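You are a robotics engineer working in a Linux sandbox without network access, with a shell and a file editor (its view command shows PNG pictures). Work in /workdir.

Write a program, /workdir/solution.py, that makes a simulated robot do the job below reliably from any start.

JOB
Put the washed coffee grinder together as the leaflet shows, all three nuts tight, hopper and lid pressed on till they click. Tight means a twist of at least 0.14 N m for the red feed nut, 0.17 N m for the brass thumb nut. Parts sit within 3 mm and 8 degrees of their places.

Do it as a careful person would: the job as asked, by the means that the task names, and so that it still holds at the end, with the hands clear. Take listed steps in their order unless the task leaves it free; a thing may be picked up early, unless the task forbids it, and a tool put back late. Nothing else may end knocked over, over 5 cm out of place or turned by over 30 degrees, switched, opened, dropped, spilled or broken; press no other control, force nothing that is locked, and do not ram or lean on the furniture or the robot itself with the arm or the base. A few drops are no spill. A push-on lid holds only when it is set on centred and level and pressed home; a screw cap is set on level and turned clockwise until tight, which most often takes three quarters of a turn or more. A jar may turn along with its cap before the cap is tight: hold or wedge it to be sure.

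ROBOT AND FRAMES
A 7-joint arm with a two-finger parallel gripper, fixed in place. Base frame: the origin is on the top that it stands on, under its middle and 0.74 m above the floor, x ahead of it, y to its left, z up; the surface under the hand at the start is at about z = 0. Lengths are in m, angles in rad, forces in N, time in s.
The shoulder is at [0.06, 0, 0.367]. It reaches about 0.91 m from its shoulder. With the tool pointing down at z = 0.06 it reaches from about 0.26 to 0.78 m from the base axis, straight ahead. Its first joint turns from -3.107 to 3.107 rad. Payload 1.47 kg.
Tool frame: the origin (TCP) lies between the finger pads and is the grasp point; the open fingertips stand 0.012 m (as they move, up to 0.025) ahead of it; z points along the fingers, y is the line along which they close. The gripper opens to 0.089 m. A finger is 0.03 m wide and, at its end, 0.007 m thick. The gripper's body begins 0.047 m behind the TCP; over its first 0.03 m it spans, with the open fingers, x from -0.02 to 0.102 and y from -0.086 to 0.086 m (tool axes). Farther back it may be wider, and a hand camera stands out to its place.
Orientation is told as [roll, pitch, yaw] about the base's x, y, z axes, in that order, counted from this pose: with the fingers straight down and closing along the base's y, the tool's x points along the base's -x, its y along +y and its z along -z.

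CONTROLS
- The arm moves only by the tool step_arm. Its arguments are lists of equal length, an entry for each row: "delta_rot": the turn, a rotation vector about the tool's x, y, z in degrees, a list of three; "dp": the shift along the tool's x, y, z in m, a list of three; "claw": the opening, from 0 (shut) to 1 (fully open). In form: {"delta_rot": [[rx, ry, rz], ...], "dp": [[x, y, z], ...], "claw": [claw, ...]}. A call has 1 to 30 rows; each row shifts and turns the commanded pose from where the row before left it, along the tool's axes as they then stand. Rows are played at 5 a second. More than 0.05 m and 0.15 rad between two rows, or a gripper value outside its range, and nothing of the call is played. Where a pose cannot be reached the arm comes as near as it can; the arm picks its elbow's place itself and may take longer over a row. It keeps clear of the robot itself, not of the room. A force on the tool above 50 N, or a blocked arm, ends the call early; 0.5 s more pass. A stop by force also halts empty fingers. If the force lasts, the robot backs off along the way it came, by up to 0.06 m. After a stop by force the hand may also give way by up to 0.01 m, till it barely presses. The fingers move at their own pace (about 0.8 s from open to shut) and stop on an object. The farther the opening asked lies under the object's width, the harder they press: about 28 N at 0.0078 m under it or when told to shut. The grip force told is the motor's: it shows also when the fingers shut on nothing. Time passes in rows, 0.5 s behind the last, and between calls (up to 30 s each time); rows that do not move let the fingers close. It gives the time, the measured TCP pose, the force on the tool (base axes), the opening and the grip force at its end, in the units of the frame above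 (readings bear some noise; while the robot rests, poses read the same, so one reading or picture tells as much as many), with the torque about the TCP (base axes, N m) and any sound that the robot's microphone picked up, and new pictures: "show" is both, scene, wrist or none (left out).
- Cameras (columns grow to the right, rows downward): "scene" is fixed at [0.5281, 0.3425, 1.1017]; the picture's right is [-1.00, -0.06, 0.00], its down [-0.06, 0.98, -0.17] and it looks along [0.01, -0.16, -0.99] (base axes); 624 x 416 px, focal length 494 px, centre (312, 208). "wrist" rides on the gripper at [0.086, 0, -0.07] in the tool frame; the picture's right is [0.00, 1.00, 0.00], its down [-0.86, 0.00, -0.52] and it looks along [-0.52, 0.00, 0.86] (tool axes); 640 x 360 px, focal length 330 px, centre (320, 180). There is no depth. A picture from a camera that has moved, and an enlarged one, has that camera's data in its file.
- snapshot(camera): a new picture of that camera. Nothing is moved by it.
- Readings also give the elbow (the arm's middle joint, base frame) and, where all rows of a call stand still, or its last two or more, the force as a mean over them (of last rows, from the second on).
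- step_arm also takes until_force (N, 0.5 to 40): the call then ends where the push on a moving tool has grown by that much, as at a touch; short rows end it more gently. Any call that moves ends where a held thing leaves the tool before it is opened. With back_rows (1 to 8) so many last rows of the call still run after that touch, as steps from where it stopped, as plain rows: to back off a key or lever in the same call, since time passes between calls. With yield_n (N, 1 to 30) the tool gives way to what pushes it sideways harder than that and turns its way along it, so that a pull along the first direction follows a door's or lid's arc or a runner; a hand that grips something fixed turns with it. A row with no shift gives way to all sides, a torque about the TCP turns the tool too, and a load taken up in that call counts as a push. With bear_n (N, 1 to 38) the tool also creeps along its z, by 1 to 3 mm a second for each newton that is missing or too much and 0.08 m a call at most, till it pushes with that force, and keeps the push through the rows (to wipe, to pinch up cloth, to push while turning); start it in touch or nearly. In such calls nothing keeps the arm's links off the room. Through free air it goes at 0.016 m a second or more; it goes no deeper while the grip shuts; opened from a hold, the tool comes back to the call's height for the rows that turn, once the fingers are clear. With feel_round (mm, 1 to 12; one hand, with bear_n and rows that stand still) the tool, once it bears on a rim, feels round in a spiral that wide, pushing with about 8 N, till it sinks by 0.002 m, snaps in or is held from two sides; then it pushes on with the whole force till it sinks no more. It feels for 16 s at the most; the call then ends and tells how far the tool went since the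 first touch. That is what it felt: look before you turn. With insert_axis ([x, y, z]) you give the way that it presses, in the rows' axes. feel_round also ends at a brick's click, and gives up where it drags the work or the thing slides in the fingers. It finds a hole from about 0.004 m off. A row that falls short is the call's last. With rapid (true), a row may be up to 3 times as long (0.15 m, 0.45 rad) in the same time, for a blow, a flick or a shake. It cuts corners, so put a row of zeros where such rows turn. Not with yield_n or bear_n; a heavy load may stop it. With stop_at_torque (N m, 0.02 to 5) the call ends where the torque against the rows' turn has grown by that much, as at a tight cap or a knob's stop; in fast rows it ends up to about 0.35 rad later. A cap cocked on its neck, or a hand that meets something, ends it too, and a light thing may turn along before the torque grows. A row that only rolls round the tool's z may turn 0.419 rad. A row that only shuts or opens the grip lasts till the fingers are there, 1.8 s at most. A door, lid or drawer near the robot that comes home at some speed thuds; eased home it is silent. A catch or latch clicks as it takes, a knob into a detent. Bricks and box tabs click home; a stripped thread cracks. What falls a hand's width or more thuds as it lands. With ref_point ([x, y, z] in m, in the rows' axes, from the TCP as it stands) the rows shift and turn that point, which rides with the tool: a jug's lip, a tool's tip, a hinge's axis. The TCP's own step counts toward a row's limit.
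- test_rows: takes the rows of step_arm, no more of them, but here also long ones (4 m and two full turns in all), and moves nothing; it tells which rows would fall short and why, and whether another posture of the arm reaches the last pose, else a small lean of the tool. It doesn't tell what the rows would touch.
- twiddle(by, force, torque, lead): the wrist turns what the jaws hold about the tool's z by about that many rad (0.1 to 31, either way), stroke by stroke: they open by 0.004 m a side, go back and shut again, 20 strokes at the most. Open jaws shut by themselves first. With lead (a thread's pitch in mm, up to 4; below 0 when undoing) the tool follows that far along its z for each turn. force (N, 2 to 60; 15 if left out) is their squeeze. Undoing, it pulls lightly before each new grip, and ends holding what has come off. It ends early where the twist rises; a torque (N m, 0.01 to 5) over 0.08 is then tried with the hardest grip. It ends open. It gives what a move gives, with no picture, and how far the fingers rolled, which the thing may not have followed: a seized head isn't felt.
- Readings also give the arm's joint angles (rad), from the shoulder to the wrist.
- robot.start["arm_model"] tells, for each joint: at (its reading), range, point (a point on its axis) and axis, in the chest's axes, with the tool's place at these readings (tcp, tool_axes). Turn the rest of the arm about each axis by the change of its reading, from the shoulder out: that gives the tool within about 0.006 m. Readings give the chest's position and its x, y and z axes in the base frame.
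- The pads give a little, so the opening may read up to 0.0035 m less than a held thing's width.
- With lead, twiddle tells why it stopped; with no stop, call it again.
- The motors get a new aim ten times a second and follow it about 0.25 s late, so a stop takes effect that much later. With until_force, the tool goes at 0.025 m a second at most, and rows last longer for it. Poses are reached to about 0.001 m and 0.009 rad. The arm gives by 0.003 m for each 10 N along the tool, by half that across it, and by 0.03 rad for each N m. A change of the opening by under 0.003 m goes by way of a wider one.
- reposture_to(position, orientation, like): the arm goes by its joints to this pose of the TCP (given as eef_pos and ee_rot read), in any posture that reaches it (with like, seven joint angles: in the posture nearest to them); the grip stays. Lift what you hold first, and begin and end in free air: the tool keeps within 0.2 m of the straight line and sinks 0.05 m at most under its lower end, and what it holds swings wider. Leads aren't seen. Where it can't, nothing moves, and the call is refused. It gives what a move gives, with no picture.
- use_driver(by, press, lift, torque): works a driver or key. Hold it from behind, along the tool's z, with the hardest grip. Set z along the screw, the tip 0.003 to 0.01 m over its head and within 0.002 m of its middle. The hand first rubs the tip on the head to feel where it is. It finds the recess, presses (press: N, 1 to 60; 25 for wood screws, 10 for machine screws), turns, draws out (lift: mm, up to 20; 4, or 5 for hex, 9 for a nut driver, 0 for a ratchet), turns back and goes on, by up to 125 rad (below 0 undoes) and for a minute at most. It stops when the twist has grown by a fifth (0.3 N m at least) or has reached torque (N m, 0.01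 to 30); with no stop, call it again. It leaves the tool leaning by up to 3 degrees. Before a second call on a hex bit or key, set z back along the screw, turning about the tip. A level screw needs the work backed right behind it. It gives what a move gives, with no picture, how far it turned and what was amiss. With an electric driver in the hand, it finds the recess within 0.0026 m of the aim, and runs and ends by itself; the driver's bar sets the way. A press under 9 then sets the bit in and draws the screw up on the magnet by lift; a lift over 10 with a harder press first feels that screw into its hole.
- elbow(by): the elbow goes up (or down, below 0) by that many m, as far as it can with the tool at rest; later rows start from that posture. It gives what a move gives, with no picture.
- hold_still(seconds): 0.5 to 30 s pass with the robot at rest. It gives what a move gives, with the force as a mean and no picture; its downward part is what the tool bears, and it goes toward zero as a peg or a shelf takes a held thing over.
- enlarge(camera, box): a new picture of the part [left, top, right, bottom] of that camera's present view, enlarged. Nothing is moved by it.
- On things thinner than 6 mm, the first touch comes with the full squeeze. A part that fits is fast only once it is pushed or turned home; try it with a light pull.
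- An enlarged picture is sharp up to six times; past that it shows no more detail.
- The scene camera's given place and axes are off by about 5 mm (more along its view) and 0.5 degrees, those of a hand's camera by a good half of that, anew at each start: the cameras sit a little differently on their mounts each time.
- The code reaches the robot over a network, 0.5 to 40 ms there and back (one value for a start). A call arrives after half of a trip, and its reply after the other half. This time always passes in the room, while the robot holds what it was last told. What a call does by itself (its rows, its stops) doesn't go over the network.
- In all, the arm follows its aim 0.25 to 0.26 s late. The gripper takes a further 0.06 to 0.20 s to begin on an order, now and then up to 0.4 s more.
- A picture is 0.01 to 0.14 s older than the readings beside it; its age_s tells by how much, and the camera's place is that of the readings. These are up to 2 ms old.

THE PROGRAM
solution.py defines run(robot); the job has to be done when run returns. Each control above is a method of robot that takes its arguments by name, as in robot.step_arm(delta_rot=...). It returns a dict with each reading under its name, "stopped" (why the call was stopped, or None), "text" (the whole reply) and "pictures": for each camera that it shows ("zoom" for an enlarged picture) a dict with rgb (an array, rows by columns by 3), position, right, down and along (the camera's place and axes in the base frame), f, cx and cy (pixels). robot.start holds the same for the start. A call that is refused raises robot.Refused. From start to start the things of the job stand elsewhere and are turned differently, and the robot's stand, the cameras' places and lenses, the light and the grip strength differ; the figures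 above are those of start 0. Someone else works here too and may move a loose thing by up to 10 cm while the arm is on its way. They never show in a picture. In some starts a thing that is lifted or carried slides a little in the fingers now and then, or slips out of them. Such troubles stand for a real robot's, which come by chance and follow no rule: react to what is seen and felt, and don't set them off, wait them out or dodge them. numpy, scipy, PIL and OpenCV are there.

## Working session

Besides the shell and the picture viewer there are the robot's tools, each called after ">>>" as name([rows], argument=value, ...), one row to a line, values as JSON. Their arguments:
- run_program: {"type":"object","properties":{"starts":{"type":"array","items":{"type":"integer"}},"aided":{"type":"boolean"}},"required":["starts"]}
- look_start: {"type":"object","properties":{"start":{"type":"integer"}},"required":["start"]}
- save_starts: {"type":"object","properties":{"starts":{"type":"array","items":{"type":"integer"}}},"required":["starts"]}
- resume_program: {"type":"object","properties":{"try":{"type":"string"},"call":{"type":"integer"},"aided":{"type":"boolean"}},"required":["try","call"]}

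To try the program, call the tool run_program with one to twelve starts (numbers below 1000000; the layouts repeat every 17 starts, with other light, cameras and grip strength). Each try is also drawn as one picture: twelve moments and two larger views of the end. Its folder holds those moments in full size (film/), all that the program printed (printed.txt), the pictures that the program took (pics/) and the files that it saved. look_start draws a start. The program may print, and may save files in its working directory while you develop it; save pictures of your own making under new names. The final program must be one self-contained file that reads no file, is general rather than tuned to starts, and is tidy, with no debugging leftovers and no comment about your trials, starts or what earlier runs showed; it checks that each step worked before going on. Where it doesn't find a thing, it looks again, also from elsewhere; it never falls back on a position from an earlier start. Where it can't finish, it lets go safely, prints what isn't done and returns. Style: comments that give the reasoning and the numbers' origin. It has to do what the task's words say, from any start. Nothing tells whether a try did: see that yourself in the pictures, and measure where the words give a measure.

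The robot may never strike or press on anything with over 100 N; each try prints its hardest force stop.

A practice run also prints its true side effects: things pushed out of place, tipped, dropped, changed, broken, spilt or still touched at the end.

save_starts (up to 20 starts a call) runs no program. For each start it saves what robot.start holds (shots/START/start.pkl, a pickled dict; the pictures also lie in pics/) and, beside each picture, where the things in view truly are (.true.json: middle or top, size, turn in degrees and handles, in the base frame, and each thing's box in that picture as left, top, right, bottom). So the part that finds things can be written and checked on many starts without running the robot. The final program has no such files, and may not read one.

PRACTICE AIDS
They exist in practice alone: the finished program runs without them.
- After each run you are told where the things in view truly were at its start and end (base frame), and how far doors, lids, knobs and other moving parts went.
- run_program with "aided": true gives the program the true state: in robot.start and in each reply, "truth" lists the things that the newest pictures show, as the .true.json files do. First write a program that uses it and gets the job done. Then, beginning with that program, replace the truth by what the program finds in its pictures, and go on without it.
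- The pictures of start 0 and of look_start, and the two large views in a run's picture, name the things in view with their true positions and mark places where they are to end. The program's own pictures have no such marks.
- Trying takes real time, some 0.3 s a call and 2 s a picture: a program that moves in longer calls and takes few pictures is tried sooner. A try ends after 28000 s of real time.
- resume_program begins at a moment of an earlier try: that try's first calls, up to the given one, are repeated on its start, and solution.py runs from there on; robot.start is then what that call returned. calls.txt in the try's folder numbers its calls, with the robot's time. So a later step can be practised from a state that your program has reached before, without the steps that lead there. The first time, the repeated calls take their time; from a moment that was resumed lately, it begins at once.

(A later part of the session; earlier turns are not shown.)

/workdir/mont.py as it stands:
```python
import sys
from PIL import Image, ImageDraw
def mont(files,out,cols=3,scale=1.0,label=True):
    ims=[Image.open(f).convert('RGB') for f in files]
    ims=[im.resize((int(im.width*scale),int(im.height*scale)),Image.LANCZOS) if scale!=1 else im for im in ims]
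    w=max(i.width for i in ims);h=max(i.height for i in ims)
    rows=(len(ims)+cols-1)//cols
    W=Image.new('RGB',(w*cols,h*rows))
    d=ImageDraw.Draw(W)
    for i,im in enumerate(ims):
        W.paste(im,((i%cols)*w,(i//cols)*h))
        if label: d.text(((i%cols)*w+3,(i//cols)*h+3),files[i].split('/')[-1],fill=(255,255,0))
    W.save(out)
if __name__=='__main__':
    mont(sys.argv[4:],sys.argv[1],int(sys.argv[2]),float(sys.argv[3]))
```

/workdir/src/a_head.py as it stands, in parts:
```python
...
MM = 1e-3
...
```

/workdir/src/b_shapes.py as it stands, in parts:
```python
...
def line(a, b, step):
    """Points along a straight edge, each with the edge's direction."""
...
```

```bash
cd /workdir; cat dev/base0.py; cat dev/shapefit.py; cat dev/fit_parts.py
```

```text
import numpy as np, pickle, json
from scipy.spatial.transform import Rotation as Ro
np.set_printoptions(precision=4,suppress=True,linewidth=200)
R0=np.diag([-1.,1,-1])
def RR(yaw,pitch=0,roll=0): return Ro.from_euler('xyz',[roll,pitch,yaw]).as_matrix()@R0
class Arm:
    def __init__(s,robot):
        s.r=robot; s.take(robot.start); s.cp,s.cR=s.p.copy(),s.R.copy(); s.claw=1.0; s.log=[]
    def take(s,r):
        s.last=r
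        s.p=np.array(r['eef_pos']); s.R=Ro.from_euler('xyz',r['ee_rot']).as_matrix()@R0
        s.q=np.array(r['joint angles'])
    def rows(s,p,R,step=0.045,ang=0.14,n=None):
        d=np.asarray(p)-s.cp; rv=Ro.from_matrix(s.cR.T@R).as_rotvec()
        n=n or max(1,int(np.ceil(max(np.linalg.norm(d)/step,np.linalg.norm(rv)/ang))))
        dp=[];dr=[];Rk=s.cR
        for i in range(n):
            dp.append((Rk.T@d/n).tolist()); dr.append(np.degrees(rv/n).tolist()); Rk=Rk@Ro.from_rotvec(rv/n).as_matrix()
        return dp,dr
    def go(s,p,R=None,claw=None,step=0.045,ang=0.14,n=None,rest=0,**kw):
        R=s.cR if R is None else R
        if claw is not None: s.claw=claw
        dp,dr=s.rows(p,R,step,ang,n)
        dp+= [[0,0,0]]*rest; dr+=[[0,0,0]]*rest
        for i in range(0,len(dp),30):
            r=s.r.step_arm(delta_rot=dr[i:i+30],dp=dp[i:i+30],claw=[s.claw]*len(dp[i:i+30]),**kw)
            s.take(r)
            if r['stopped']: print('STOP',r['stopped']); break
        s.cp,s.cR=np.array(p,float),R
        return r
    def err(s):
        return 'err mm %s rot mrad %s q %s'%(((s.p-s.cp)*1e3).round(1),(Ro.from_matrix(s.R@s.cR.T).as_rotvec()*1e3).round(1),s.q)
class Kin:
    def __init__(s,start):
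        m=start['arm_model']; s.at=np.array(m['at']); s.rng=np.array(m['range']); s.pt=np.array(m['point'])+[0,0,0.367]; s.ax=np.array(m['axis'],float)
        s.ax/=np.linalg.norm(s.ax,axis=1)[:,None]
        s.tcp=np.array(m['tcp'])+[0,0,.367]; s.Rt=np.array(m['tool_axes']).T
    def fk(s,q):
        R=np.eye(3);t=np.zeros(3);P=[];A=[]
        for i in range(7):
            P.append(R@s.pt[i]+t);A.append(R@s.ax[i])
            Ri=Ro.from_rotvec(s.ax[i]*(q[i]-s.at[i])).as_matrix()
            t=t+R@(s.pt[i]-Ri@s.pt[i]);R=R@Ri
        return R@s.tcp+t,R@s.Rt,np.array(P),np.array(A)
    def ik(s,p,R):
        az=np.arctan2(p[1],p[0]-.06); yaw=np.arctan2(-R[0,1],R[1,1])
        q=np.array([az,0.3,0,1.8,0,1.0,(az-yaw+2*np.pi)%(2*np.pi)-np.pi])
        free=[0,1,3,4,5,6]
        for it in range(100):
            pp,RRr,P,A=s.fk(q)
            e=np.r_[p-pp,0.3*Ro.from_matrix(R@RRr.T).as_rotvec()]
            if np.linalg.norm(e)<1e-4: break
            J=np.vstack([np.cross(A,pp-P).T,0.3*A.T])[:,free]
            dq=np.linalg.solve(J.T@J+1e-4*np.eye(6),J.T@e)
            q[free]+=dq*min(1,0.3/np.abs(dq).max())
            q[:6]=np.clip(q[:6],s.rng[:6,0],s.rng[:6,1])
        q[6]=(q[6]+np.pi)%(2*np.pi)-np.pi
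        return q,np.linalg.norm(e)
CAMP=np.array([0.0862,0,-0.071]); CAMR=np.array([[0,1,0],[-.8555,0,-.5177],[-.5177,0,.8555]]).T
def view_pose(target,dist,az,tilt):
    """camera at azimuth az from target, tilt from vertical"""
    R=Ro.from_rotvec([0,0,az+np.pi]).as_matrix()@Ro.from_rotvec([0,-(tilt-0.5442),0]).as_matrix()@R0
    c=np.array(target)-dist*(R@CAMR[:,2])
    return c-R@CAMP,R
def rpy(R): return Ro.from_matrix(R@R0.T).as_euler('xyz').tolist()
def proj(pic,P):
    d=np.asarray(P)-pic['position']; z=d@pic['along']
    return np.stack([pic['cx']+pic['f']*(d@pic['right'])/z,pic['cy']+pic['f']*(d@pic['down'])/z],-1)
def repost(a,k,p,R):
    q,e=k.ik(np.array(p),R)
    try:
        r=a.r.reposture_to(position=list(map(float,p)),orientation=rpy(R),like=q.tolist())
    except a.r.Refused as ex:
        print('REFUSED',ex,q,e); return False
    a.take(r); a.cp,a.cR=np.array(p,float),R
    print('repost',e.round(4),q,a.err(),r['time_s'],r['stopped'])
    return True
import sys,pickle,json,glob
exec(open('/workdir/src/a_head.py').read()); exec(open('/workdir/src/b_shapes.py').read())
np.set_printoptions(precision=3,suppress=True,linewidth=200)
from PIL import Image
def campose(pic):
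    A=np.array([pic['right'],pic['down'],pic['along']]).T
    u,_,vt=np.linalg.svd(A); return pose(pic['position'],u@vt)
def prep(pic):
    g=np.sqrt(pic['rgb'].astype(np.float32)+4)*16
    return cv2.GaussianBlur(g,(0,0),0.7)
def proj(pic,C,P,m):
    q=apply(inv(C),P); x=q[:,:2]/q[:,2:]; return x*(1+m[6]*1e-3+m[7]*1e-3*(x**2).sum(1,keepdims=True))*pic['f']+[pic['cx']-.5,pic['cy']-.5]
def match(img,uv,nrm,reach):
    t=np.arange(-reach-1,reach+1.01,0.5)
    tan=nrm[:,::-1]*[1,-1]
    prof=0
    for s in (-1.5,0,1.5):
        xy=(uv[:,None]+s*tan[:,None]+t[None,:,None]*nrm[:,None]).astype(np.float32)
        prof=prof+cv2.remap(img,xy[...,0],xy[...,1],cv2.INTER_LINEAR,borderMode=cv2.BORDER_REPLICATE)/3
    g=np.linalg.norm(prof[:,2:]-prof[:,:-2],axis=2)
    tt=t[1:-1]
    peak=(g[:,1:-1]>=g[:,:-2])&(g[:,1:-1]>g[:,2:])
    sc=np.where(peak,np.minimum(g[:,1:-1],30)*np.exp(-.5*(tt[1:-1]/reach*1.5)**2),0)
    k=sc.argmax(1)+1; i=np.arange(len(uv))
    a,b,c=g[i,k-1],g[i,k],g[i,k+1]
    off=tt[k]+0.25*(a-c)/np.minimum(a-2*b+c,-1e-6)
    return off,np.where(sc.max(1)>0,b,0)
def raw_edges(solids,eye,step):
    return np.vstack([e for s in solids for e in s.edges(eye/MM,step/MM)])
def vis(shape,e,eye):
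    around = 0.7 * np.array(list(itertools.product((-1, 1), repeat=3)))
    return shape.contains(e[:, None, :3] + around).any(1)&~shape.hides(e[:,:3]*MM,eye)
def mountT(m): return pose(np.array(m[:3])*MM,rot(np.array(m[3:6])*1e-3))
def fit(build,par,free,obs,poses,mounts,free_mount=(),reaches=(8,5,3,2,2),step=1.0*MM,free_pose=True,fs=None,verbose=True):
    """obs: list of (pic,posekey,mountkey); poses: key->[x,y,yawdeg,(z)] mm; mounts key->7 (dx,dy,dz mm, mrad, f permille)"""
    names=[('p',k,0) for k in free]+[('o',k,i) for k in sorted({o[1] for o in obs}) for i in range(len(poses[k])) if free_pose]+[('m',k,i) for k in free_mount for i in range(8 if fs else 6)]
    def get(n): return par[n[1]] if n[0]=='p' else (poses if n[0]=='o' else mounts)[n[1]][n[2]]
    def put(n,v):
        if n[0]=='p': par[n[1]]=v
        else: (poses if n[0]=='o' else mounts)[n[1]][n[2]]=v
    def TT(o):
        p=poses[o[1]]; return flat(p[0]*MM,p[1]*MM,np.radians(p[2]),p[3]*MM if len(p)>3 else 0),campose(o[0])@mountT(mounts[o[2]])
    imgs=[prep(o[0]) for o in obs]
    for reach in reaches:
        solids=build(par); shape=Shape(*solids); data=[]
        for o,img in zip(obs,imgs):
            T,C=TT(o); eye=apply(inv(T),C[:3,3]); e=raw_edges(solids,eye,step); v=vis(shape,e,eye)
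            f=mounts[o[2]]
            P=apply(T,e[:,:3]*MM); uv=proj(o[0],C,P,f); d=proj(o[0],C,P+e[:,3:]@T[:3,:3].T*1e-4,f)-uv
            d/=np.linalg.norm(d,axis=1,keepdims=True)+1e-12; n=d[:,::-1]*[1,-1]
            h,w=img.shape[:2]; v&=(uv[:,0]>3)&(uv[:,1]>3)&(uv[:,0]<w-4)&(uv[:,1]<h-4)
            idx=np.flatnonzero(v); off,g=match(img,uv[idx],n[idx],reach)
            ok=g>4; data.append((eye,idx[ok],uv[idx][ok]+off[ok,None]*n[idx][ok],n[idx][ok],np.minimum(g[ok],20)/20,len(e)))
        E0=[raw_edges(solids,d[0],step) for d in data]
        def res(rebuild=False):
            solids=build(par); out=[]
            for o,(eye,idx,tgt,n,w,ne),e in zip(obs,data,E0):
                T,C=TT(o)
                if rebuild: e=raw_edges(solids,eye,step)
                if len(e)!=ne: return None
                out.append(((proj(o[0],C,apply(T,e[idx,:3]*MM),mounts[o[2]])-tgt)*n).sum(1))
            return np.concatenate(out)
        r=res(); J=[]
        for nme in names:
            v=get(nme); put(nme,v+1e-4); r2=res(nme[0]=='p'); put(nme,v); J.append((r2-r)/1e-4 if r2 is not None else r*0)
        J=np.array(J).T; w0=np.concatenate([d[4] for d in data]); dx=np.zeros(len(names))
        for it in range(8):
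            rr=r+J@dx; w=w0/(1+(rr/max(0.4,reach/4))**2)**2
            H=J.T@(J*w[:,None])+np.eye(len(names))*0.02
            dx=-np.linalg.solve(H,J.T@(w*r))
        for nme,d in zip(names,dx): put(nme,get(nme)+d)
    rr=r+J@dx
    if verbose:
        sd=np.sqrt(np.diag(np.linalg.inv(H)))*0.5
        k=0; med=[]
        for d in data: med.append(np.median(np.abs(rr[k:k+len(d[1])]))); k+=len(d[1])
        print('median px',np.array(med))
        print(' '.join('%s=%.2f(%.2f)'%(n[1] if n[0]=='p' else '%s%s.%d'%n,get(n),s) for n,s in zip(names,sd)))
    ims=[]
    solids=build(par); shape=Shape(*solids)
    for o in obs:
        T,C=TT(o); P,_=shape.edges(apply(inv(T),C[:3,3]),step)
        im=cv2.resize(o[0]['rgb'],None,fx=1.5,fy=1.5,interpolation=cv2.INTER_CUBIC)
        im=(255*(im/255.)**0.7).astype(np.uint8)
        for u in (proj(o[0],C,apply(T,P),mounts[o[2]])+.5)*1.5-.5:
            if abs(u).max()<5000: cv2.circle(im,(int(u[0]*16),int(u[1]*16)),14,(0,255,0),-1,cv2.LINE_AA,4)
        ims.append(im)
    return ims
def show(ims,out='/tmp/a.png',cols=2,crop=None):
    if crop: ims=[i[:,crop:-crop] for i in ims]
    while len(ims)%cols: ims=ims+[ims[0]*0]
    Image.fromarray(np.vstack([np.hstack(ims[i:i+cols]) for i in range(0,len(ims),cols)])).save(out)
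D={0:pickle.load(open('/workdir/runs/004_start0/shots.pkl','rb')),15:pickle.load(open('/workdir/runs/005_start15/shots.pkl','rb')),6:pickle.load(open('/workdir/runs/005_start6/shots.pkl','rb'))}
def truth(s):
    T={}
    for t in json.load(open(f'/workdir/shots/{s}/pics/000_scene.true.json'))['things']:
        n=t['name'].replace(' ','_'); T[n if n not in T else n+'2']=t
    return T

for s_ in D:
    D[s_]+=pickle.load(open(glob.glob(f'/workdir/runs/006_start{s_}/shots.pkl')[0],'rb'))
CAMR=np.array([[0,1,0],[-.856,0,-.517],[-.517,0,.856]]).T; CAMR=CAMR/np.linalg.norm(CAMR,axis=0)
CAMP=np.array([86.25,0,-69.9])*MM
import os
MODE=os.environ.get('MODE','cam')
for s_ in D:
    bias=np.mean([d['z']['position']-d['p']-campose(d['z'])[:3,:3]@CAMR.T@CAMP for d in D[s_]],0)
    for d in D[s_]:
        R=campose(d['z'])[:3,:3]@CAMR.T
        a=d['z']['position']-bias; b=np.array(d['p'])+R@CAMP
        d['z']['position']={'cam':a,'eef':b,'mix':(a+b)/2}[MODE]
exec(open('/workdir/dev/shapefit.py').read())
_,_,mounts=pickle.load(open('/tmp/base5eef.pkl','rb'))
for s in mounts: mounts[s]=list(mounts[s][:6])+[0,0]
def G(p): return type('G',(),p)
def sq(h,z0,z1): return box(-h,h,-h,h,z0,z1,cut=True)
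def sweeper(p):
    g=G(p); d=np.sqrt(.5)
    def vane(s): return Prism([((a-b)*d,s*(a+b)*d) for a,b in ((-g.vl,-g.vw),(g.vl,-g.vw),(g.vl,g.vw),(-g.vl,g.vw))],1,g.vz)
    return [Lathe([(0,0),(g.r,0),(g.r,g.t),(g.hr,g.t),(g.hr,g.h),(0,g.h)]),vane(1),vane(-1),sq(g.q,-1,g.h)]
def cone(p):
    g=G(p); return [Lathe([(0,0),(g.r,0),(g.r,g.t,0),(g.rt,g.h),(0,g.h)]),sq(g.q,-1,g.h)]
def tube(p):
    g=G(p); return [Lathe([(g.ri,0),(g.r,0),(g.r,g.h-g.c),(g.r-g.c,g.h),(g.ri+g.c2,g.h),(g.ri,g.h-g.c2,0)])]
def brass(p):
    g=G(p); return [Lathe([(g.ri,0,0),(g.rn,0),(g.rn,g.t,0),(g.r,g.t),(g.r,g.h-g.c),(g.r-g.c,g.h),(g.ri+g.c2,g.h),(g.ri,g.h-g.c2,0)])]
def carrier(p):
    g=G(p); return [Lathe([(g.ri,0),(g.r,0),(g.r,g.h),(g.rs,g.h),(g.rs,g.zs),(g.ri,g.zs)]),
      box(-g.n,g.n,g.rs-1,35,g.zs,g.h,cut=True),box(-g.n,g.n,-35,-g.rs+1,g.zs,g.h,cut=True),
      box(27,g.L,-g.w,g.w,g.a0,g.a1),box(-g.L,-27,-g.w,g.w,g.a0,g.a1)]+[Lathe([(0,g.a1,0),(g.br,g.a1,0),(g.br,g.H),(0,g.H)],x) for x in (60,-60)]+[Lathe([(0,0),(g.hr,0,0),(g.hr,g.H),(0,g.H)],x,cut=True) for x in (60,-60)]
def plate(p):
    g=G(p); return [Lathe([(g.ri,0),(g.r,0),(g.r,g.t),(g.cr,g.t),(g.cr,g.h),(g.ci,g.h),(g.ri,g.h-1,0)]),
      box(27,g.L,-g.w,g.w,0,g.a1),box(-g.L,-27,-g.w,g.w,0,g.a1)]+[Lathe([(0,0),(g.hr,0),(g.hr,g.a1),(0,g.a1)],x,cut=True) for x in (60,-60)]
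def ringburr(p):
    g=G(p); return [Lathe([(g.rb,0,0),(g.r,0),(g.r,g.h),(g.ri,g.h),(g.rm,g.zm)]),box(-g.w,g.w,21,g.L,g.z0,g.z1),box(-g.w,g.w,-g.L,-21,g.z0,g.z1)]
def lid(p):
    g=G(p); return [Lathe([(0,0),(g.rp,0),(g.rp,g.z0,0),(g.r,g.z0),(g.r,g.z1),(g.k0,g.z2,0),(g.k1,g.zk),(g.k2,g.h),(0,g.h)])]
def hopper(p):
    g=G(p); return [Lathe([(g.ni,0),(g.n,0),(g.n,g.z0,0),(g.f,g.z0),(g.f,g.z1),(g.r,g.z2,0),(g.r,g.h),(g.ri,g.h),(g.ri,g.z2,0),(g.ni,g.z1)])]
def chute(p):
    g=G(p)
    side=[(g.y0,g.f0),(g.y0,g.h),(g.y1,g.h),(g.y2,g.z2),(g.y2,0),(g.y3,0),(g.y4,g.f0)]
    floor=[(g.y0,g.f0),(g.y0,g.f1),(g.y5,g.f1),(g.y2,g.z5),(g.y2,0),(g.y3,0),(g.y4,g.f0)]
    return [Prism(side,g.wi,g.w,True),Prism(side,-g.w,-g.wi,True),Prism(floor,-g.w,g.w,True),box(-g.tw,g.tw,g.t0,g.t1,0,g.f0+1)]
P={
'grounds_sweeper':(sweeper,dict(r=24.5,t=2.5,hr=10.3,h=20,q=4.8,vl=24,vw=1,vz=8.5),['h']),
'cone_burr':(cone,dict(r=15.3,t=6,rt=10,h=18,q=4.8),['h']),
'spacer_sleeve':(tube,dict(r=8.5,ri=4.4,h=20,c=.6,c2=.4),['h','c2']),
'red_feed_nut':(tube,dict(r=10.5,ri=4.,h=19,c=.8,c2=.7),['h','c2']),
'orange_scale_ring':(tube,dict(r=28,ri=22.3,h=13,c=.7,c2=1.1),['h','c','c2']),
'brass_thumb_nut':(brass,dict(r=12,rn=8.5,t=4,ri=4.,h=16,c=1,c2=.8),['c2']),
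'burr_carrier':(carrier,dict(ri=19,r=28.5,h=21,rs=23.7,zs=11,n=5,L=72,w=12,a0=8,a1=18,br=9,H=34,hr=4.6),['H']),
'throat_plate':(plate,dict(ri=17,r=28.5,t=5,cr=21.5,h=22,ci=18,L=72,w=12,a1=5,hr=4.6),[]),
'ring_burr':(ringburr,dict(rb=16,r=22.5,h=22,ri=18.5,rm=13.5,zm=8,w=3.7,L=28,z0=1,z1=8),[]),
'grinder_lid':(lid,dict(rp=24,z0=6,r=29,z1=10,k0=8,z2=12,k1=9,zk=24.5,k2=7.5,h=26),[]),
'bean_hopper':(hopper,dict(ni=13,n=16.5,z0=10,f=20,z1=14,r=27.5,z2=30,h=68,ri=24.7),['z0','z2']),
'grounds_chute':(chute,dict(y0=19,f0=17.5,h=32,y1=-2,y2=-19,z2=13,y3=-13,y4=4,f1=20,y5=2,z5=1,wi=11,w=14,tw=12,t0=10.5,t1=15.5),[]),
}
for n in sys.argv[1:]:
    build,par,fixed=P[n]; obs=[];poses={}
    for s in D:
        for d in D[s]:
            if d['name'].rstrip('2')==n:
                t=truth(s)[d['name']]; poses[s]=[t['centre'][0]*1e3,t['centre'][1]*1e3,t['yaw']]; obs.append((d['z'],s,s))
    print(n,poses)
    fit(build,par,[],obs,poses,mounts,reaches=(8,6),verbose=False,step=.8*MM)
    ims=fit(build,par,[k for k in par if k not in fixed],obs,poses,mounts,reaches=(10,8,6,5,4,3,2,2),step=.8*MM)
    pickle.dump(ims,open(f'/tmp/ov_{n}.pkl','wb'))
ims=sum([pickle.load(open(f'/tmp/ov_{n}.pkl','rb')) for n in sys.argv[1:]],[])
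show(ims,cols=3,crop=160)
```

View /workdir/start0/pics/000_scene.png

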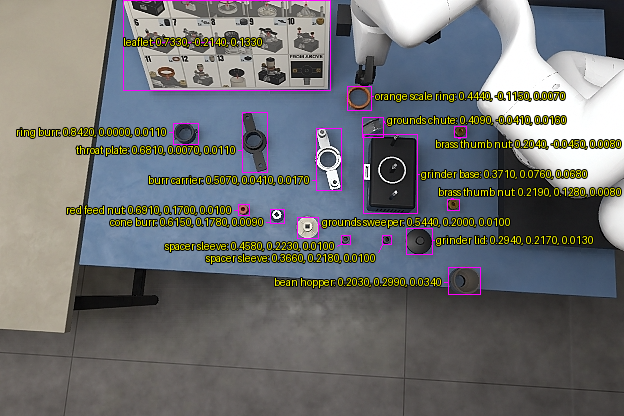

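```bash
cd /workdir; cat > /tmp/lay.py <<'E'
import json,numpy as np,pickle
for s in range(17):
    T=json.load(open(f'shots/{s}/pics/000_scene.true.json'))['things']
    print(s,'; '.join('%s %.0f,%.0f,%d'%(''.join(w[:3] for w in t['name'].split()[-2:]),t['centre'][0]*1e3,t['centre'][1]*1e3,t['yaw']) for t in T))
print(json.load(open('shots/0/pics/000_scene.true.json')).keys())
print(json.load(open('shots/0/pics/000_scene.true.json'))['things'][:3])
st=pickle.load(open('shots/0/start.pkl','rb'))
print(st.keys()); print(st['arm_model'])
E
python3 /tmp/lay.py; python3 mont.py /tmp/a.png 3 1 shots/{1,2,3,4,5,6,7,8,9}/pics/000_scene.png
```

```text
0 gribas 371,76,91; groswe 544,200,5; conbur 615,178,-43; spasle 458,223,-65; spasle 366,218,-15; burcar 507,41,107; rinbur 842,0,112; thrpla 681,7,109; scarin 444,-115,-146; grochu 409,-41,111; feenut 691,170,111; thunut 219,128,-148; thunut 204,-45,1; beahop 203,299,-81; grilid 294,217,-6; lea 733,-214,-176
1 gribas 408,-287,-140; groswe 275,-402,87; conbur 542,-234,-140; spasle 498,-200,-111; spasle 198,-226,-80; burcar 568,-367,-105; rinbur 683,-473,11; thrpla 524,-510,136; scarin 271,-252,174; feenut 613,-264,-42; thunut 479,-84,79; beahop 353,-182,48; grilid 394,-53,-2
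2 gribas 338,-270,42; groswe 538,-63,-21; conbur 504,-163,-174; spasle 603,-85,101; spasle 650,-160,-117; burcar 606,-264,-37; rinbur 676,-408,12; thrpla 776,-311,-45; scarin 367,-8,-167; grochu 303,55,18; feenut 664,-221,144; thunut 382,-100,-63; thunut 420,108,-116; beahop 500,36,40; grilid 192,170,-117; lea 499,-572,118
3 gribas 421,311,60; groswe 642,339,-3; conbur 522,168,-171; spasle 549,275,117; spasle 136,278,-174; burcar 696,173,122; rinbur 863,140,169; thrpla 432,121,65; scarin 238,260,-3; grochu 279,154,149; feenut 775,334,-50; thunut 207,336,-68; thunut 287,70,159; beahop -8,329,-165; grilid 96,353,-167; lea 671,-122,170
4 gribas 339,-92,104; groswe 396,-247,108; conbur 577,-86,33; spasle 365,77,135; spasle 179,-41,-81; burcar 570,-228,129; rinbur 469,-329,149; thrpla 638,-385,24; scarin 532,25,41; grochu 249,198,-27; feenut 662,-224,175; thunut 157,286,-55; thunut 332,197,-137; beahop 417,152,-173; grilid 292,134,80; lea 383,-501,132
5 gribas 403,-266,137; groswe 716,-311,154; conbur 487,-201,85; spasle 459,56,-123; spasle 511,-248,105; burcar 620,-200,157; rinbur 673,-461,169; thrpla 580,-374,-59; scarin 357,-12,-11; grochu 276,-169,-138; feenut 804,-324,-39; thunut 442,-115,-54; thunut 187,159,-65; beahop 572,-51,44; grilid 284,144,11
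6 gribas 147,-396,88; groswe 343,-480,78; conbur 67,-519,143; spasle 242,-487,36; burcar 243,-743,99; rinbur 284,-603,66; thrpla 142,-760,-105; scarin 25,-367,-158; grochu 350,-357,-107; feenut 343,-746,14; thunut 373,-248,-124; thunut 258,52,159; beahop 330,-31,42; grilid 180,-228,-51
7 gribas 348,-339,134; groswe 387,-222,-1; conbur 601,-542,-149; spasle 240,-151,112; burcar 589,-376,-59; rinbur 582,-626,-24; thrpla 466,-511,130; scarin 465,-171,14; grochu 84,-220,114; feenut 454,-262,-89; thunut 394,-131,79; thunut 324,-102,-142; beahop 258,-461,-153; grilid 192,-277,157
8 gribas 399,-184,103; groswe 744,-197,-47; conbur 519,-400,155; spasle 304,184,-50; spasle 245,-53,-43; burcar 625,-132,-150; rinbur 812,-271,178; thrpla 574,-321,-42; scarin 352,82,29; grochu 335,-6,-105; feenut 673,-224,-165; thunut 170,281,-37; thunut 548,-48,177; beahop 262,148,38; grilid 463,4,178
9 gribas 361,-127,-71; groswe 743,-179,-76; conbur 601,-380,44; spasle 574,-24,91; spasle 311,237,179; burcar 560,-111,-55; rinbur 760,-330,-5; thrpla 491,-258,-122; scarin 233,110,116; grochu 279,197,-133; feenut 711,-94,13; thunut 302,310,63; thunut 408,187,-72; beahop 452,3,-127; grilid 372,89,110
10 gribas 333,-260,-115; groswe 677,-317,-155; conbur 641,-238,-10; spasle 207,-202,-14; spasle 570,-164,137; burcar 552,-333,126; rinbur 723,-504,-65; thrpla 475,-399,123; scarin 439,-101,-154; grochu 264,52,49; feenut 563,-567,-93; thunut 206,-127,-104; thunut 272,-121,131; beahop 306,-9,28; grilid 231,130,-59
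11 gribas 431,-307,151; groswe 813,-355,101; conbur 487,-178,-141; spasle 431,35,21; spasle 360,-165,-71; burcar 697,-463,102; rinbur 725,-271,-67; thrpla 597,-209,56; scarin 263,-193,5; grochu 182,-84,84; feenut 524,-437,-160; thunut 439,-53,111; thunut 311,150,-24; beahop 363,-29,29; grilid 326,56,28
12 gribas 375,-121,-48; groswe 268,-224,68; conbur 666,-356,-37; spasle 439,-10,106; spasle 413,35,153; burcar 593,-178,-10; rinbur 716,-255,-166; thrpla 521,-311,117; scarin 171,-78,-157; grochu 363,101,-15; feenut 500,-115,-63; thunut 312,132,47; thunut 285,-38,-45; beahop 313,34,167; grilid 169,167,157
13 gribas 450,-169,-28; groswe 443,-340,26; conbur 592,-102,132; spasle 338,-81,13; spasle 317,126,-177; burcar 682,-325,-18; rinbur 734,-482,140; thrpla 568,-452,-23; scarin 328,20,144; grochu 328,-343,-163; feenut 834,-297,-96; thunut 209,-271,-69; thunut 546,-78,-177; beahop 208,123,-148; grilid 450,28,-40
14 gribas 396,-308,33; groswe 602,-500,14; conbur 532,-128,-39; spasle 577,-115,-137; spasle 469,2,174; burcar 657,-340,-175; rinbur 451,-445,-52; thrpla 566,-203,44; scarin 321,-129,134; grochu 258,-231,30; feenut 754,-400,78; thunut 337,-22,77; thunut 418,-71,50; beahop 190,127,-7; grilid 264,75,-130
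15 gribas 452,-236,33; groswe 361,-36,-34; conbur 663,-444,66; spasle 260,-292,-167; spasle 471,-89,166; burcar 644,-265,23; rinbur 629,-521,164; thrpla 550,-430,54; scarin 320,-141,7; grochu 429,14,-49; feenut 556,-150,158; thunut 263,-51,-32; thunut 334,111,-8; beahop 500,-9,-39; grilid 212,4,-173
16 gribas 501,122,-177; groswe 618,303,11; conbur 594,233,106; spasle 756,265,77; spasle 613,53,-118; burcar 716,183,-168; rinbur 859,185,-126; thrpla 749,81,-167; scarin 457,-39,175; grochu 342,190,79; feenut 622,-48,153; thunut 408,227,151; thunut 387,312,44; beahop 340,116,-157; grilid 198,91,-173
dict_keys(['time_s', 'things'])
[{'name': 'grinder base', 'centre': [0.371, 0.076, 0.068], 'size': [0.16, 0.113, 0.136], 'yaw': 91.0, 'tilt': 0, 'foot_top_z': [0.0, 0.136], 'box': [363, 134, 417, 213]}, {'name': 'grounds sweeper', 'centre': [0.544, 0.2, 0.01], 'size': [0.049, 0.049, 0.02], 'yaw': 5.0, 'tilt': 0, 'foot_top_z': [0.0, 0.02], 'box': [297, 217, 318, 238]}, {'name': 'cone burr', 'centre': [0.615, 0.178, 0.009], 'size': [0.031, 0.031, 0.018], 'yaw': -43.0, 'tilt': 0, 'foot_top_z': [0.0, 0.018], 'box': [270, 209, 284, 223]}]
dict_keys(['stopped', 'text', 'time_s', 'eef_pos', 'ee_rot', 'force', 'wrist_torque', 'width', 'gripper_force', 'joint angles', 'elbow', 'chest position', 'chest axes', 'pictures', 'arm_model'])
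{'at': [-1.70955, -0.93148, 1.20655, 2.22739, 0.85888, 1.43239, 2.27486], 'range': [[-3.05433, 3.05433], [-2.02458, 2.05949], [-3.05433, 3.05433], [-0.05236, 3.15905], [-3.05433, 3.05433], [-1.65806, 3.10669], [-3.05433, 3.05433]], 'point': [[0.06, 0.0, 0.0], [0.06, 0.0, 0.0], [0.0925, 0.2329, 0.1749], [0.1396, 0.215, 0.1899], [0.4086, -0.0106, 0.1928], [0.4086, -0.0106, 0.1928], [0.4579, -0.0685, 0.0959]], 'axis': [[0.0, 0.0, 1.0], [0.9904, -0.1384, 0.0], [0.111, 0.7947, 0.5967], [0.43, 0.5029, -0.7498], [0.6419, -0.7543, -0.1378], [0.7616, 0.6481, 0.0001], [0.0002, 0.0, -1.0]], 'slides': [False, False, False, False, False, False, False], 'tcp': [0.4579, -0.0685, -0.0539], 'tool_axes': [[-1.0, -0.001, -0.0002], [-0.001, 1.0, 0.0], [0.0002, 0.0, -1.0]]}
```

View /tmp/a.png

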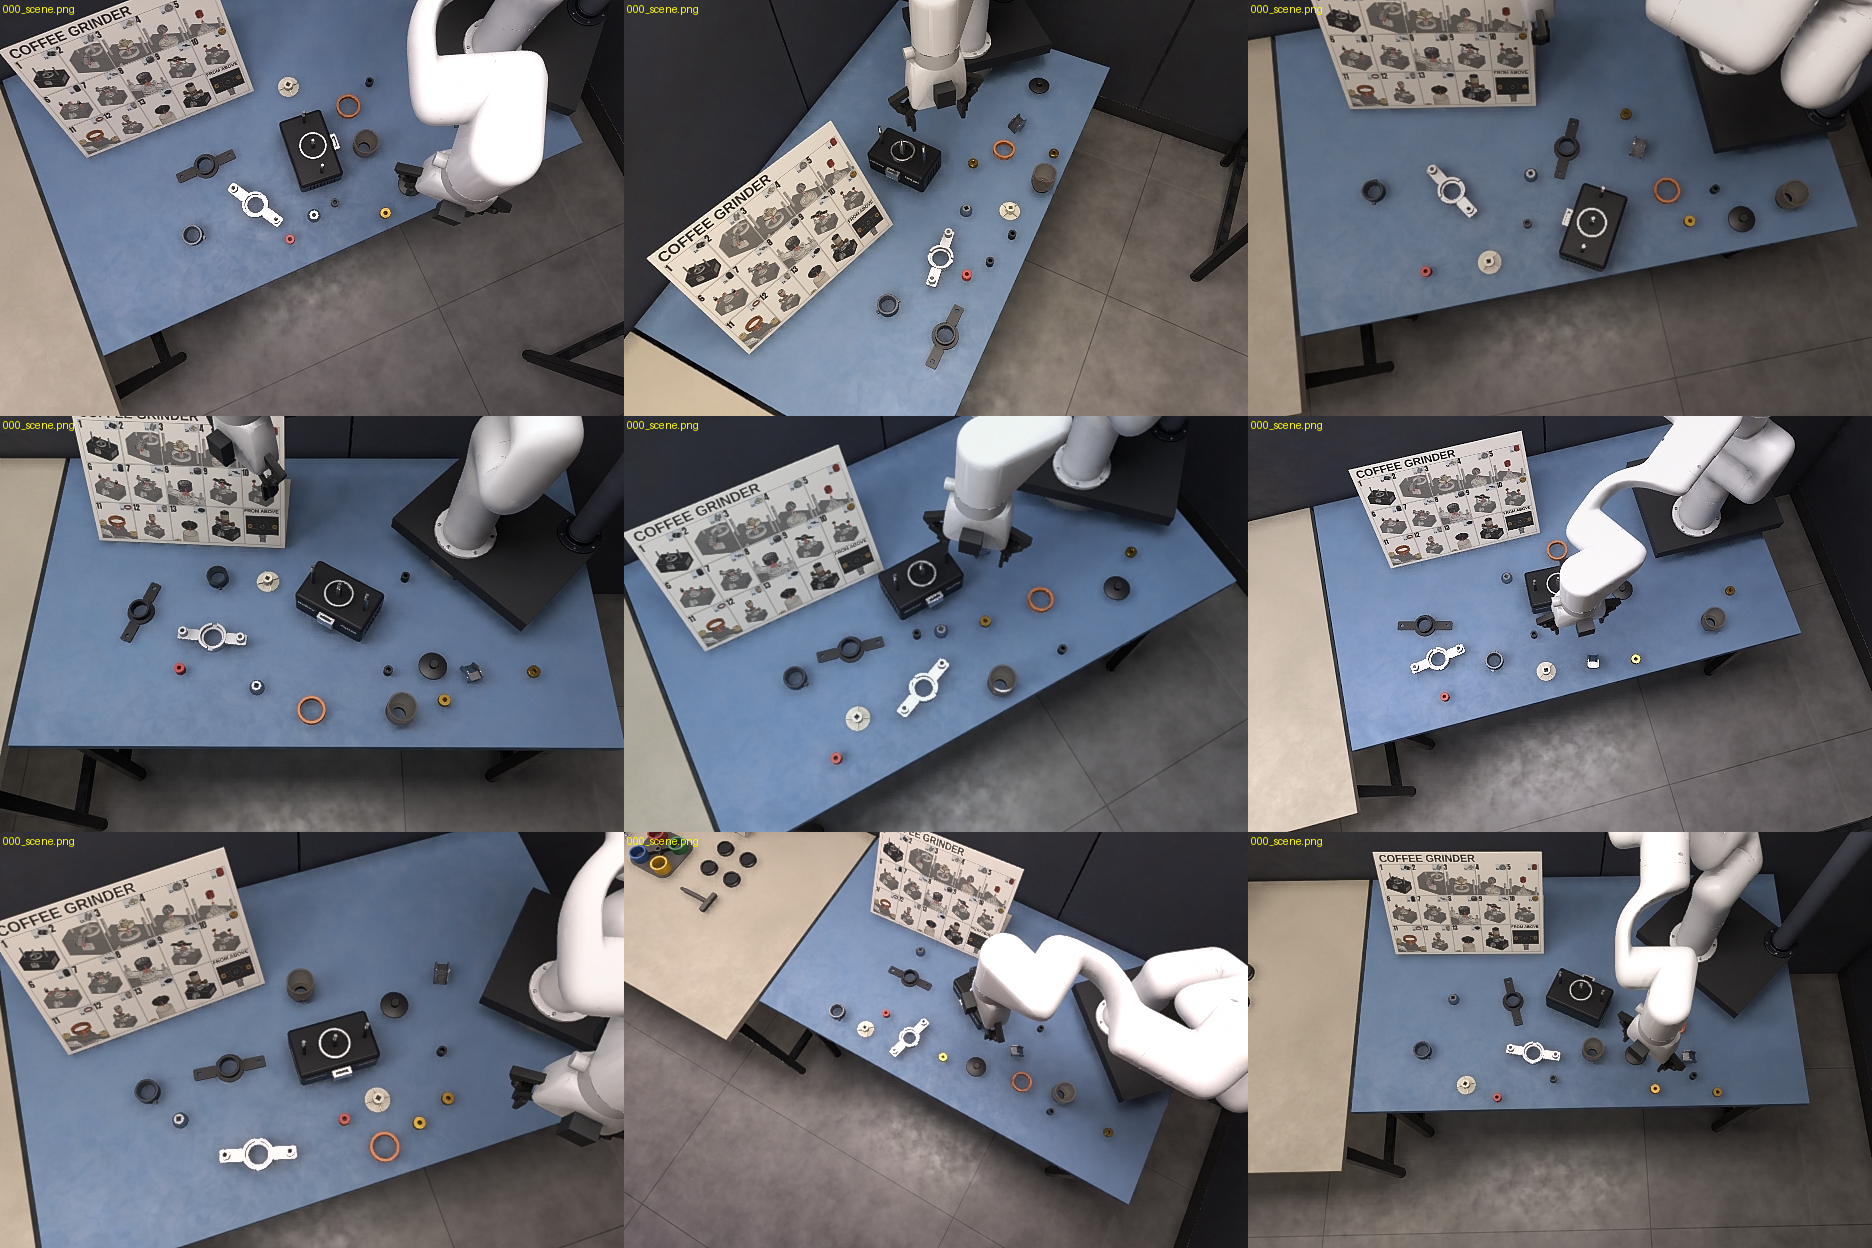

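```bash
cd /workdir; cat > /tmp/plate.py <<'E'
exec(open('/workdir/src/a_head.py').read())
import pickle
from PIL import Image
ims=[]
for s in (3,4,5,7,9,12,13,16):
    p=pickle.load(open(f'shots/{s}/start.pkl','rb'))['pictures']['scene']
    xs,ys=np.meshgrid(np.arange(300,-200,-1.)*MM,np.arange(-250,250,1.)*MM)
    P=np.stack([xs,ys,xs*0+0.10],-1)-p['position']
    z=P@p['along']; u=p['cx']-.5+p['f']*(P@p['right'])/z; v=p['cy']-.5+p['f']*(P@p['down'])/z
    im=cv2.remap(p['rgb'],u.astype('f4'),v.astype('f4'),cv2.INTER_CUBIC)
    im=(255*(im/255.)**0.6).astype(np.uint8).copy()
    for x in (150,100,0,-100): cv2.line(im,(300-x,0),(300-x,499),(255,0,0) if x==0 else (0,255,0),1)
    for y in (-200,-100,0,100,200): cv2.line(im,(0,250+y),(499,250+y),(255,0,0) if y==0 else (0,255,0),1)
    ims.append(im); print(s,p['position'])
Image.fromarray(np.vstack([np.hstack(ims[:4]),np.hstack(ims[4:])])).save('/tmp/a.png')
E
python3 /tmp/plate.py
```

```text
3 [0.5265 0.5117 1.1439]
4 [0.7385 0.2392 1.1155]
5 [ 0.9024 -0.0896  1.1413]
7 [ 0.6906 -0.2227  1.0985]
9 [0.8332 0.2354 1.4709]
12 [0.2781 0.6525 0.8507]
13 [ 0.6242 -0.0319  1.1164]
16 [0.9541 0.5555 0.9911]
```

View /tmp/a.png

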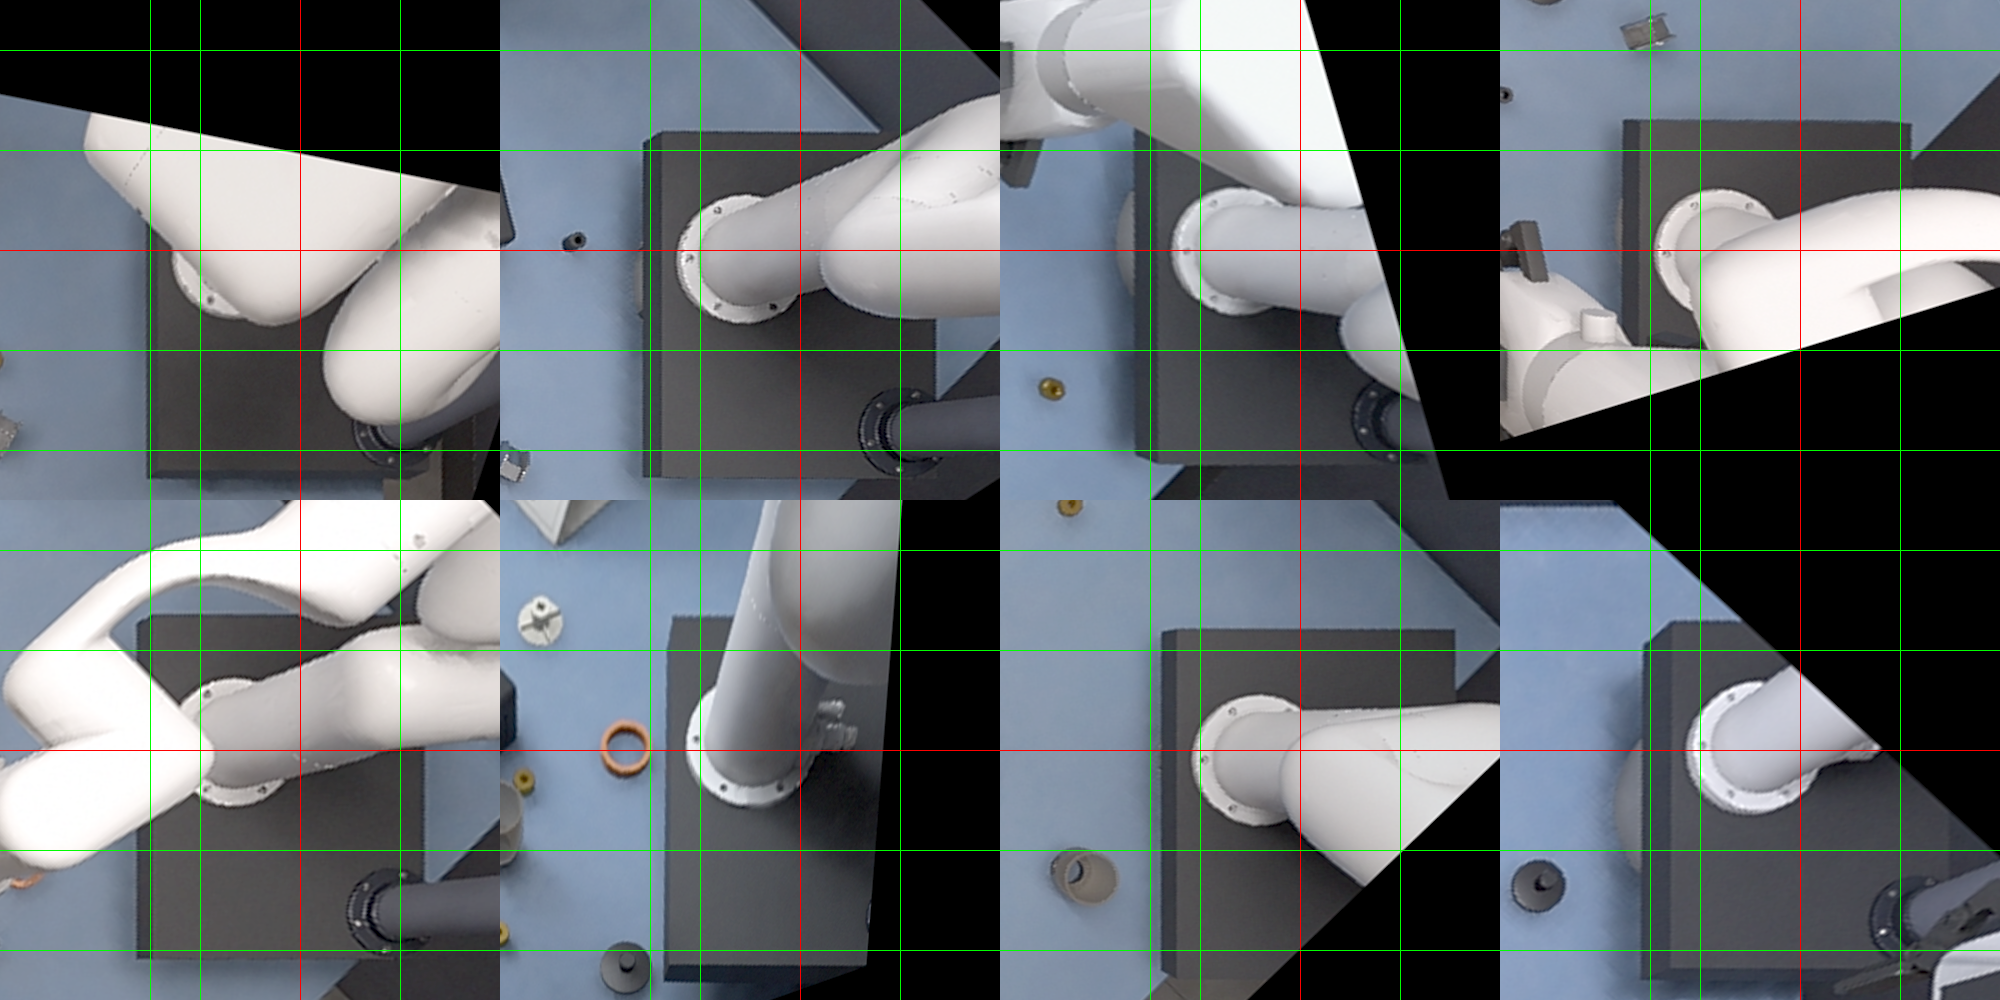

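```bash
cd /workdir; cat > /tmp/st.py <<'E'
import pickle,numpy as np,json
np.set_printoptions(precision=3,suppress=True,linewidth=200)
for s in range(17):
    st=pickle.load(open(f'shots/{s}/start.pkl','rb'))
    w=st['pictures']['wrist']; sc=st['pictures']['scene']
    print(s,np.array(st['eef_pos']),np.array(st['ee_rot']),np.array(st['joint angles']),w['rgb'].shape,round(w['f'],1),sc['rgb'].shape,round(sc['f']))
print(w.keys())
print(st['text'])
E
python3 /tmp/st.py; cat solution.py | head -80
```

```text
0 [ 0.458 -0.069  0.313] [0.    0.    0.001] [-1.71  -0.932  1.206  2.227  0.859  1.433  2.274] (360, 640, 3) 329.9 (416, 624, 3) 494
1 [ 0.489 -0.043  0.374] [0.    0.    0.002] [ 1.438 -0.705 -1.199  2.028 -0.653  1.445 -2.705] (360, 640, 3) 329.9 (416, 624, 3) 503
2 [ 0.465 -0.222  0.334] [0.    0.    0.002] [-0.527 -0.028  0.024  2.053  0.     1.119  2.639] (360, 640, 3) 329.9 (416, 624, 3) 492
3 [ 0.462 -0.028  0.303] [0.    0.    0.002] [ 1.478  1.054 -1.927  2.234  0.956  1.506  2.311] (360, 640, 3) 329.9 (416, 624, 3) 544
4 [ 0.387 -0.262  0.35 ] [0.    0.    0.002] [-0.801 -0.183  0.117  2.171  0.023  1.152  2.447] (360, 640, 3) 329.9 (416, 624, 3) 572
5 [ 0.45  -0.156  0.319] [0. 0. 0.] [-0.981 -0.185  0.571  2.232  0.113  1.068  2.669] (360, 640, 3) 329.9 (416, 624, 3) 572
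6 [ 0.319 -0.398  0.316] [0. 0. 0.] [-0.998  0.03   0.005  2.039  0.     1.073  2.149] (360, 640, 3) 329.9 (416, 624, 3) 572
7 [ 0.392 -0.007  0.36 ] [0.    0.    0.001] [ 0.909 -0.709 -0.733  2.384 -0.463  1.349 -2.724] (360, 640, 3) 329.9 (416, 624, 3) 569
8 [ 0.461 -0.039  0.32 ] [0.    0.    0.002] [ 1.45   1.037 -1.96   2.204  0.923  1.534  2.292] (360, 640, 3) 329.9 (416, 624, 3) 411
9 [0.445 0.129 0.31 ] [0. 0. 0.] [ 1.641 -0.562 -1.161  2.265 -0.557  1.182 -2.365] (360, 640, 3) 329.9 (416, 624, 3) 572
10 [0.432 0.091 0.308] [0. 0. 0.] [ 1.534 -0.702 -1.108  2.334 -0.654  1.244 -2.358] (360, 640, 3) 329.9 (416, 624, 3) 401
11 [ 0.416 -0.226  0.365] [0. 0. 0.] [-0.88  -0.192  0.291  2.128  0.059  1.199  2.527] (360, 640, 3) 329.9 (416, 624, 3) 524
12 [ 0.463 -0.003  0.334] [0.    0.    0.002] [ 1.525  1.056 -1.99   2.175  0.92   1.583  2.374] (360, 640, 3) 329.9 (416, 624, 3) 494
13 [ 0.135 -0.338  0.3  ] [0. 0. 0.] [-1.445 -0.393  0.087  2.506  0.038  1.028  1.756] (360, 640, 3) 329.9 (416, 624, 3) 505
14 [0.418 0.005 0.375] [0. 0. 0.] [ 1.347 -0.895 -0.949  2.244 -0.689  1.536 -2.482] (360, 640, 3) 329.9 (416, 624, 3) 529
15 [ 0.365 -0.254  0.388] [0. 0. 0.] [-0.803 -0.278  0.096  2.152  0.028  1.265  2.423] (360, 640, 3) 329.9 (416, 624, 3) 531
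16 [0.259 0.383 0.385] [0. 0. 0.] [ 0.976 -0.161  0.108  2.046  0.017  1.255 -2.065] (360, 640, 3) 329.9 (416, 624, 3) 523
dict_keys(['position', 'right', 'down', 'along', 'f', 'cx', 'cy', 'age_s', 'rgb'])
time_s: 0.0
eef_pos: [0.2585, 0.3825, 0.3852]
ee_rot: [0.0, 0.0, 0.0]
force: [-0.4, -0.4, 0.7]
wrist_torque: [-0.01, -0.02, 0.01]
width: 0.0887
gripper_force: 0.1
joint angles: [0.976, -0.161, 0.108, 2.046, 0.017, 1.255, -2.065]
elbow: [0.0608, 0.0084, 0.667]
chest position: [0.0001, -0.0001, 0.3671]
chest axes: [[1.0, 0.0, 0.0], [0.0, 1.0, 0.0], [0.0, 0.0, 1.0]]
import numpy as np, pickle, json
from scipy.spatial.transform import Rotation as Ro
np.set_printoptions(precision=4,suppress=True,linewidth=200)
R0=np.diag([-1.,1,-1])
def RR(yaw,pitch=0,roll=0): return Ro.from_euler('xyz',[roll,pitch,yaw]).as_matrix()@R0
class Arm:
    def __init__(s,robot):
        s.r=robot; s.take(robot.start); s.cp,s.cR=s.p.copy(),s.R.copy(); s.claw=1.0; s.log=[]
    def take(s,r):
        s.last=r
        s.p=np.array(r['eef_pos']); s.R=Ro.from_euler('xyz',r['ee_rot']).as_matrix()@R0
        s.q=np.array(r['joint angles'])
    def rows(s,p,R,step=0.045,ang=0.14,n=None):
        d=np.asarray(p)-s.cp; rv=Ro.from_matrix(s.cR.T@R).as_rotvec()
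        n=n or max(1,int(np.ceil(max(np.linalg.norm(d)/step,np.linalg.norm(rv)/ang))))
        dp=[];dr=[];Rk=s.cR
        for i in range(n):
            dp.append((Rk.T@d/n).tolist()); dr.append(np.degrees(rv/n).tolist()); Rk=Rk@Ro.from_rotvec(rv/n).as_matrix()
        return dp,dr
    def go(s,p,R=None,claw=None,step=0.045,ang=0.14,n=None,rest=0,**kw):
        R=s.cR if R is None else R
        if claw is not None: s.claw=claw
        dp,dr=s.rows(p,R,step,ang,n)
        dp+= [[0,0,0]]*rest; dr+=[[0,0,0]]*rest
        for i in range(0,len(dp),30):
            r=s.r.step_arm(delta_rot=dr[i:i+30],dp=dp[i:i+30],claw=[s.claw]*len(dp[i:i+30]),**kw)
            s.take(r)
            if r['stopped']: print('STOP',r['stopped']); break
        s.cp,s.cR=np.array(p,float),R
        return r
    def err(s):
        return 'err mm %s rot mrad %s q %s'%(((s.p-s.cp)*1e3).round(1),(Ro.from_matrix(s.R@s.cR.T).as_rotvec()*1e3).round(1),s.q)
class Kin:
    def __init__(s,start):
        m=start['arm_model']; s.at=np.array(m['at']); s.rng=np.array(m['range']); s.pt=np.array(m['point'])+[0,0,0.367]; s.ax=np.array(m['axis'],float)
        s.ax/=np.linalg.norm(s.ax,axis=1)[:,None]
        s.tcp=np.array(m['tcp'])+[0,0,.367]; s.Rt=np.array(m['tool_axes']).T
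    def fk(s,q):
        R=np.eye(3);t=np.zeros(3);P=[];A=[]
        for i in range(7):
            P.append(R@s.pt[i]+t);A.append(R@s.ax[i])
            Ri=Ro.from_rotvec(s.ax[i]*(q[i]-s.at[i])).as_matrix()
            t=t+R@(s.pt[i]-Ri@s.pt[i]);R=R@Ri
        return R@s.tcp+t,R@s.Rt,np.array(P),np.array(A)
    def ik(s,p,R):
        az=np.arctan2(p[1],p[0]-.06); yaw=np.arctan2(-R[0,1],R[1,1])
        q=np.array([az,0.3,0,1.8,0,1.0,(az-yaw+2*np.pi)%(2*np.pi)-np.pi])
        free=[0,1,3,4,5,6]
        for it in range(100):
            pp,RRr,P,A=s.fk(q)
            e=np.r_[p-pp,0.3*Ro.from_matrix(R@RRr.T).as_rotvec()]
            if np.linalg.norm(e)<1e-4: break
            J=np.vstack([np.cross(A,pp-P).T,0.3*A.T])[:,free]
            dq=np.linalg.solve(J.T@J+1e-4*np.eye(6),J.T@e)
            q[free]+=dq*min(1,0.3/np.abs(dq).max())
            q[:6]=np.clip(q[:6],s.rng[:6,0],s.rng[:6,1])
        q[6]=(q[6]+np.pi)%(2*np.pi)-np.pi
        return q,np.linalg.norm(e)
CAMP=np.array([0.0862,0,-0.071]); CAMR=np.array([[0,1,0],[-.8555,0,-.5177],[-.5177,0,.8555]]).T
def view_pose(target,dist,az,tilt):
    """camera at azimuth az from target, tilt from vertical"""
    R=Ro.from_rotvec([0,0,az+np.pi]).as_matrix()@Ro.from_rotvec([0,-(tilt-0.5442),0]).as_matrix()@R0
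    c=np.array(target)-dist*(R@CAMR[:,2])
    return c-R@CAMP,R
def rpy(R): return Ro.from_matrix(R@R0.T).as_euler('xyz').tolist()
def proj(pic,P):
    d=np.asarray(P)-pic['position']; z=d@pic['along']
    return np.stack([pic['cx']+pic['f']*(d@pic['right'])/z,pic['cy']+pic['f']*(d@pic['down'])/z],-1)
def repost(a,k,p,R):
    q,e=k.ik(np.array(p),R)
    try:
        r=a.r.reposture_to(position=list(map(float,p)),orientation=rpy(R),like=q.tolist())
    except a.r.Refused as ex:
        print('REFUSED',ex,q,e); return False
    a.take(r); a.cp,a.cR=np.array(p,float),R
    print('repost',e.round(4),q,a.err(),r['time_s'],r['stopped'])
    return True
def run(robot):
    a=Arm(robot); k=Kin(robot.start)
    t=[t for t in robot.start['truth'] if t['name']=='grinder base'][0]
```

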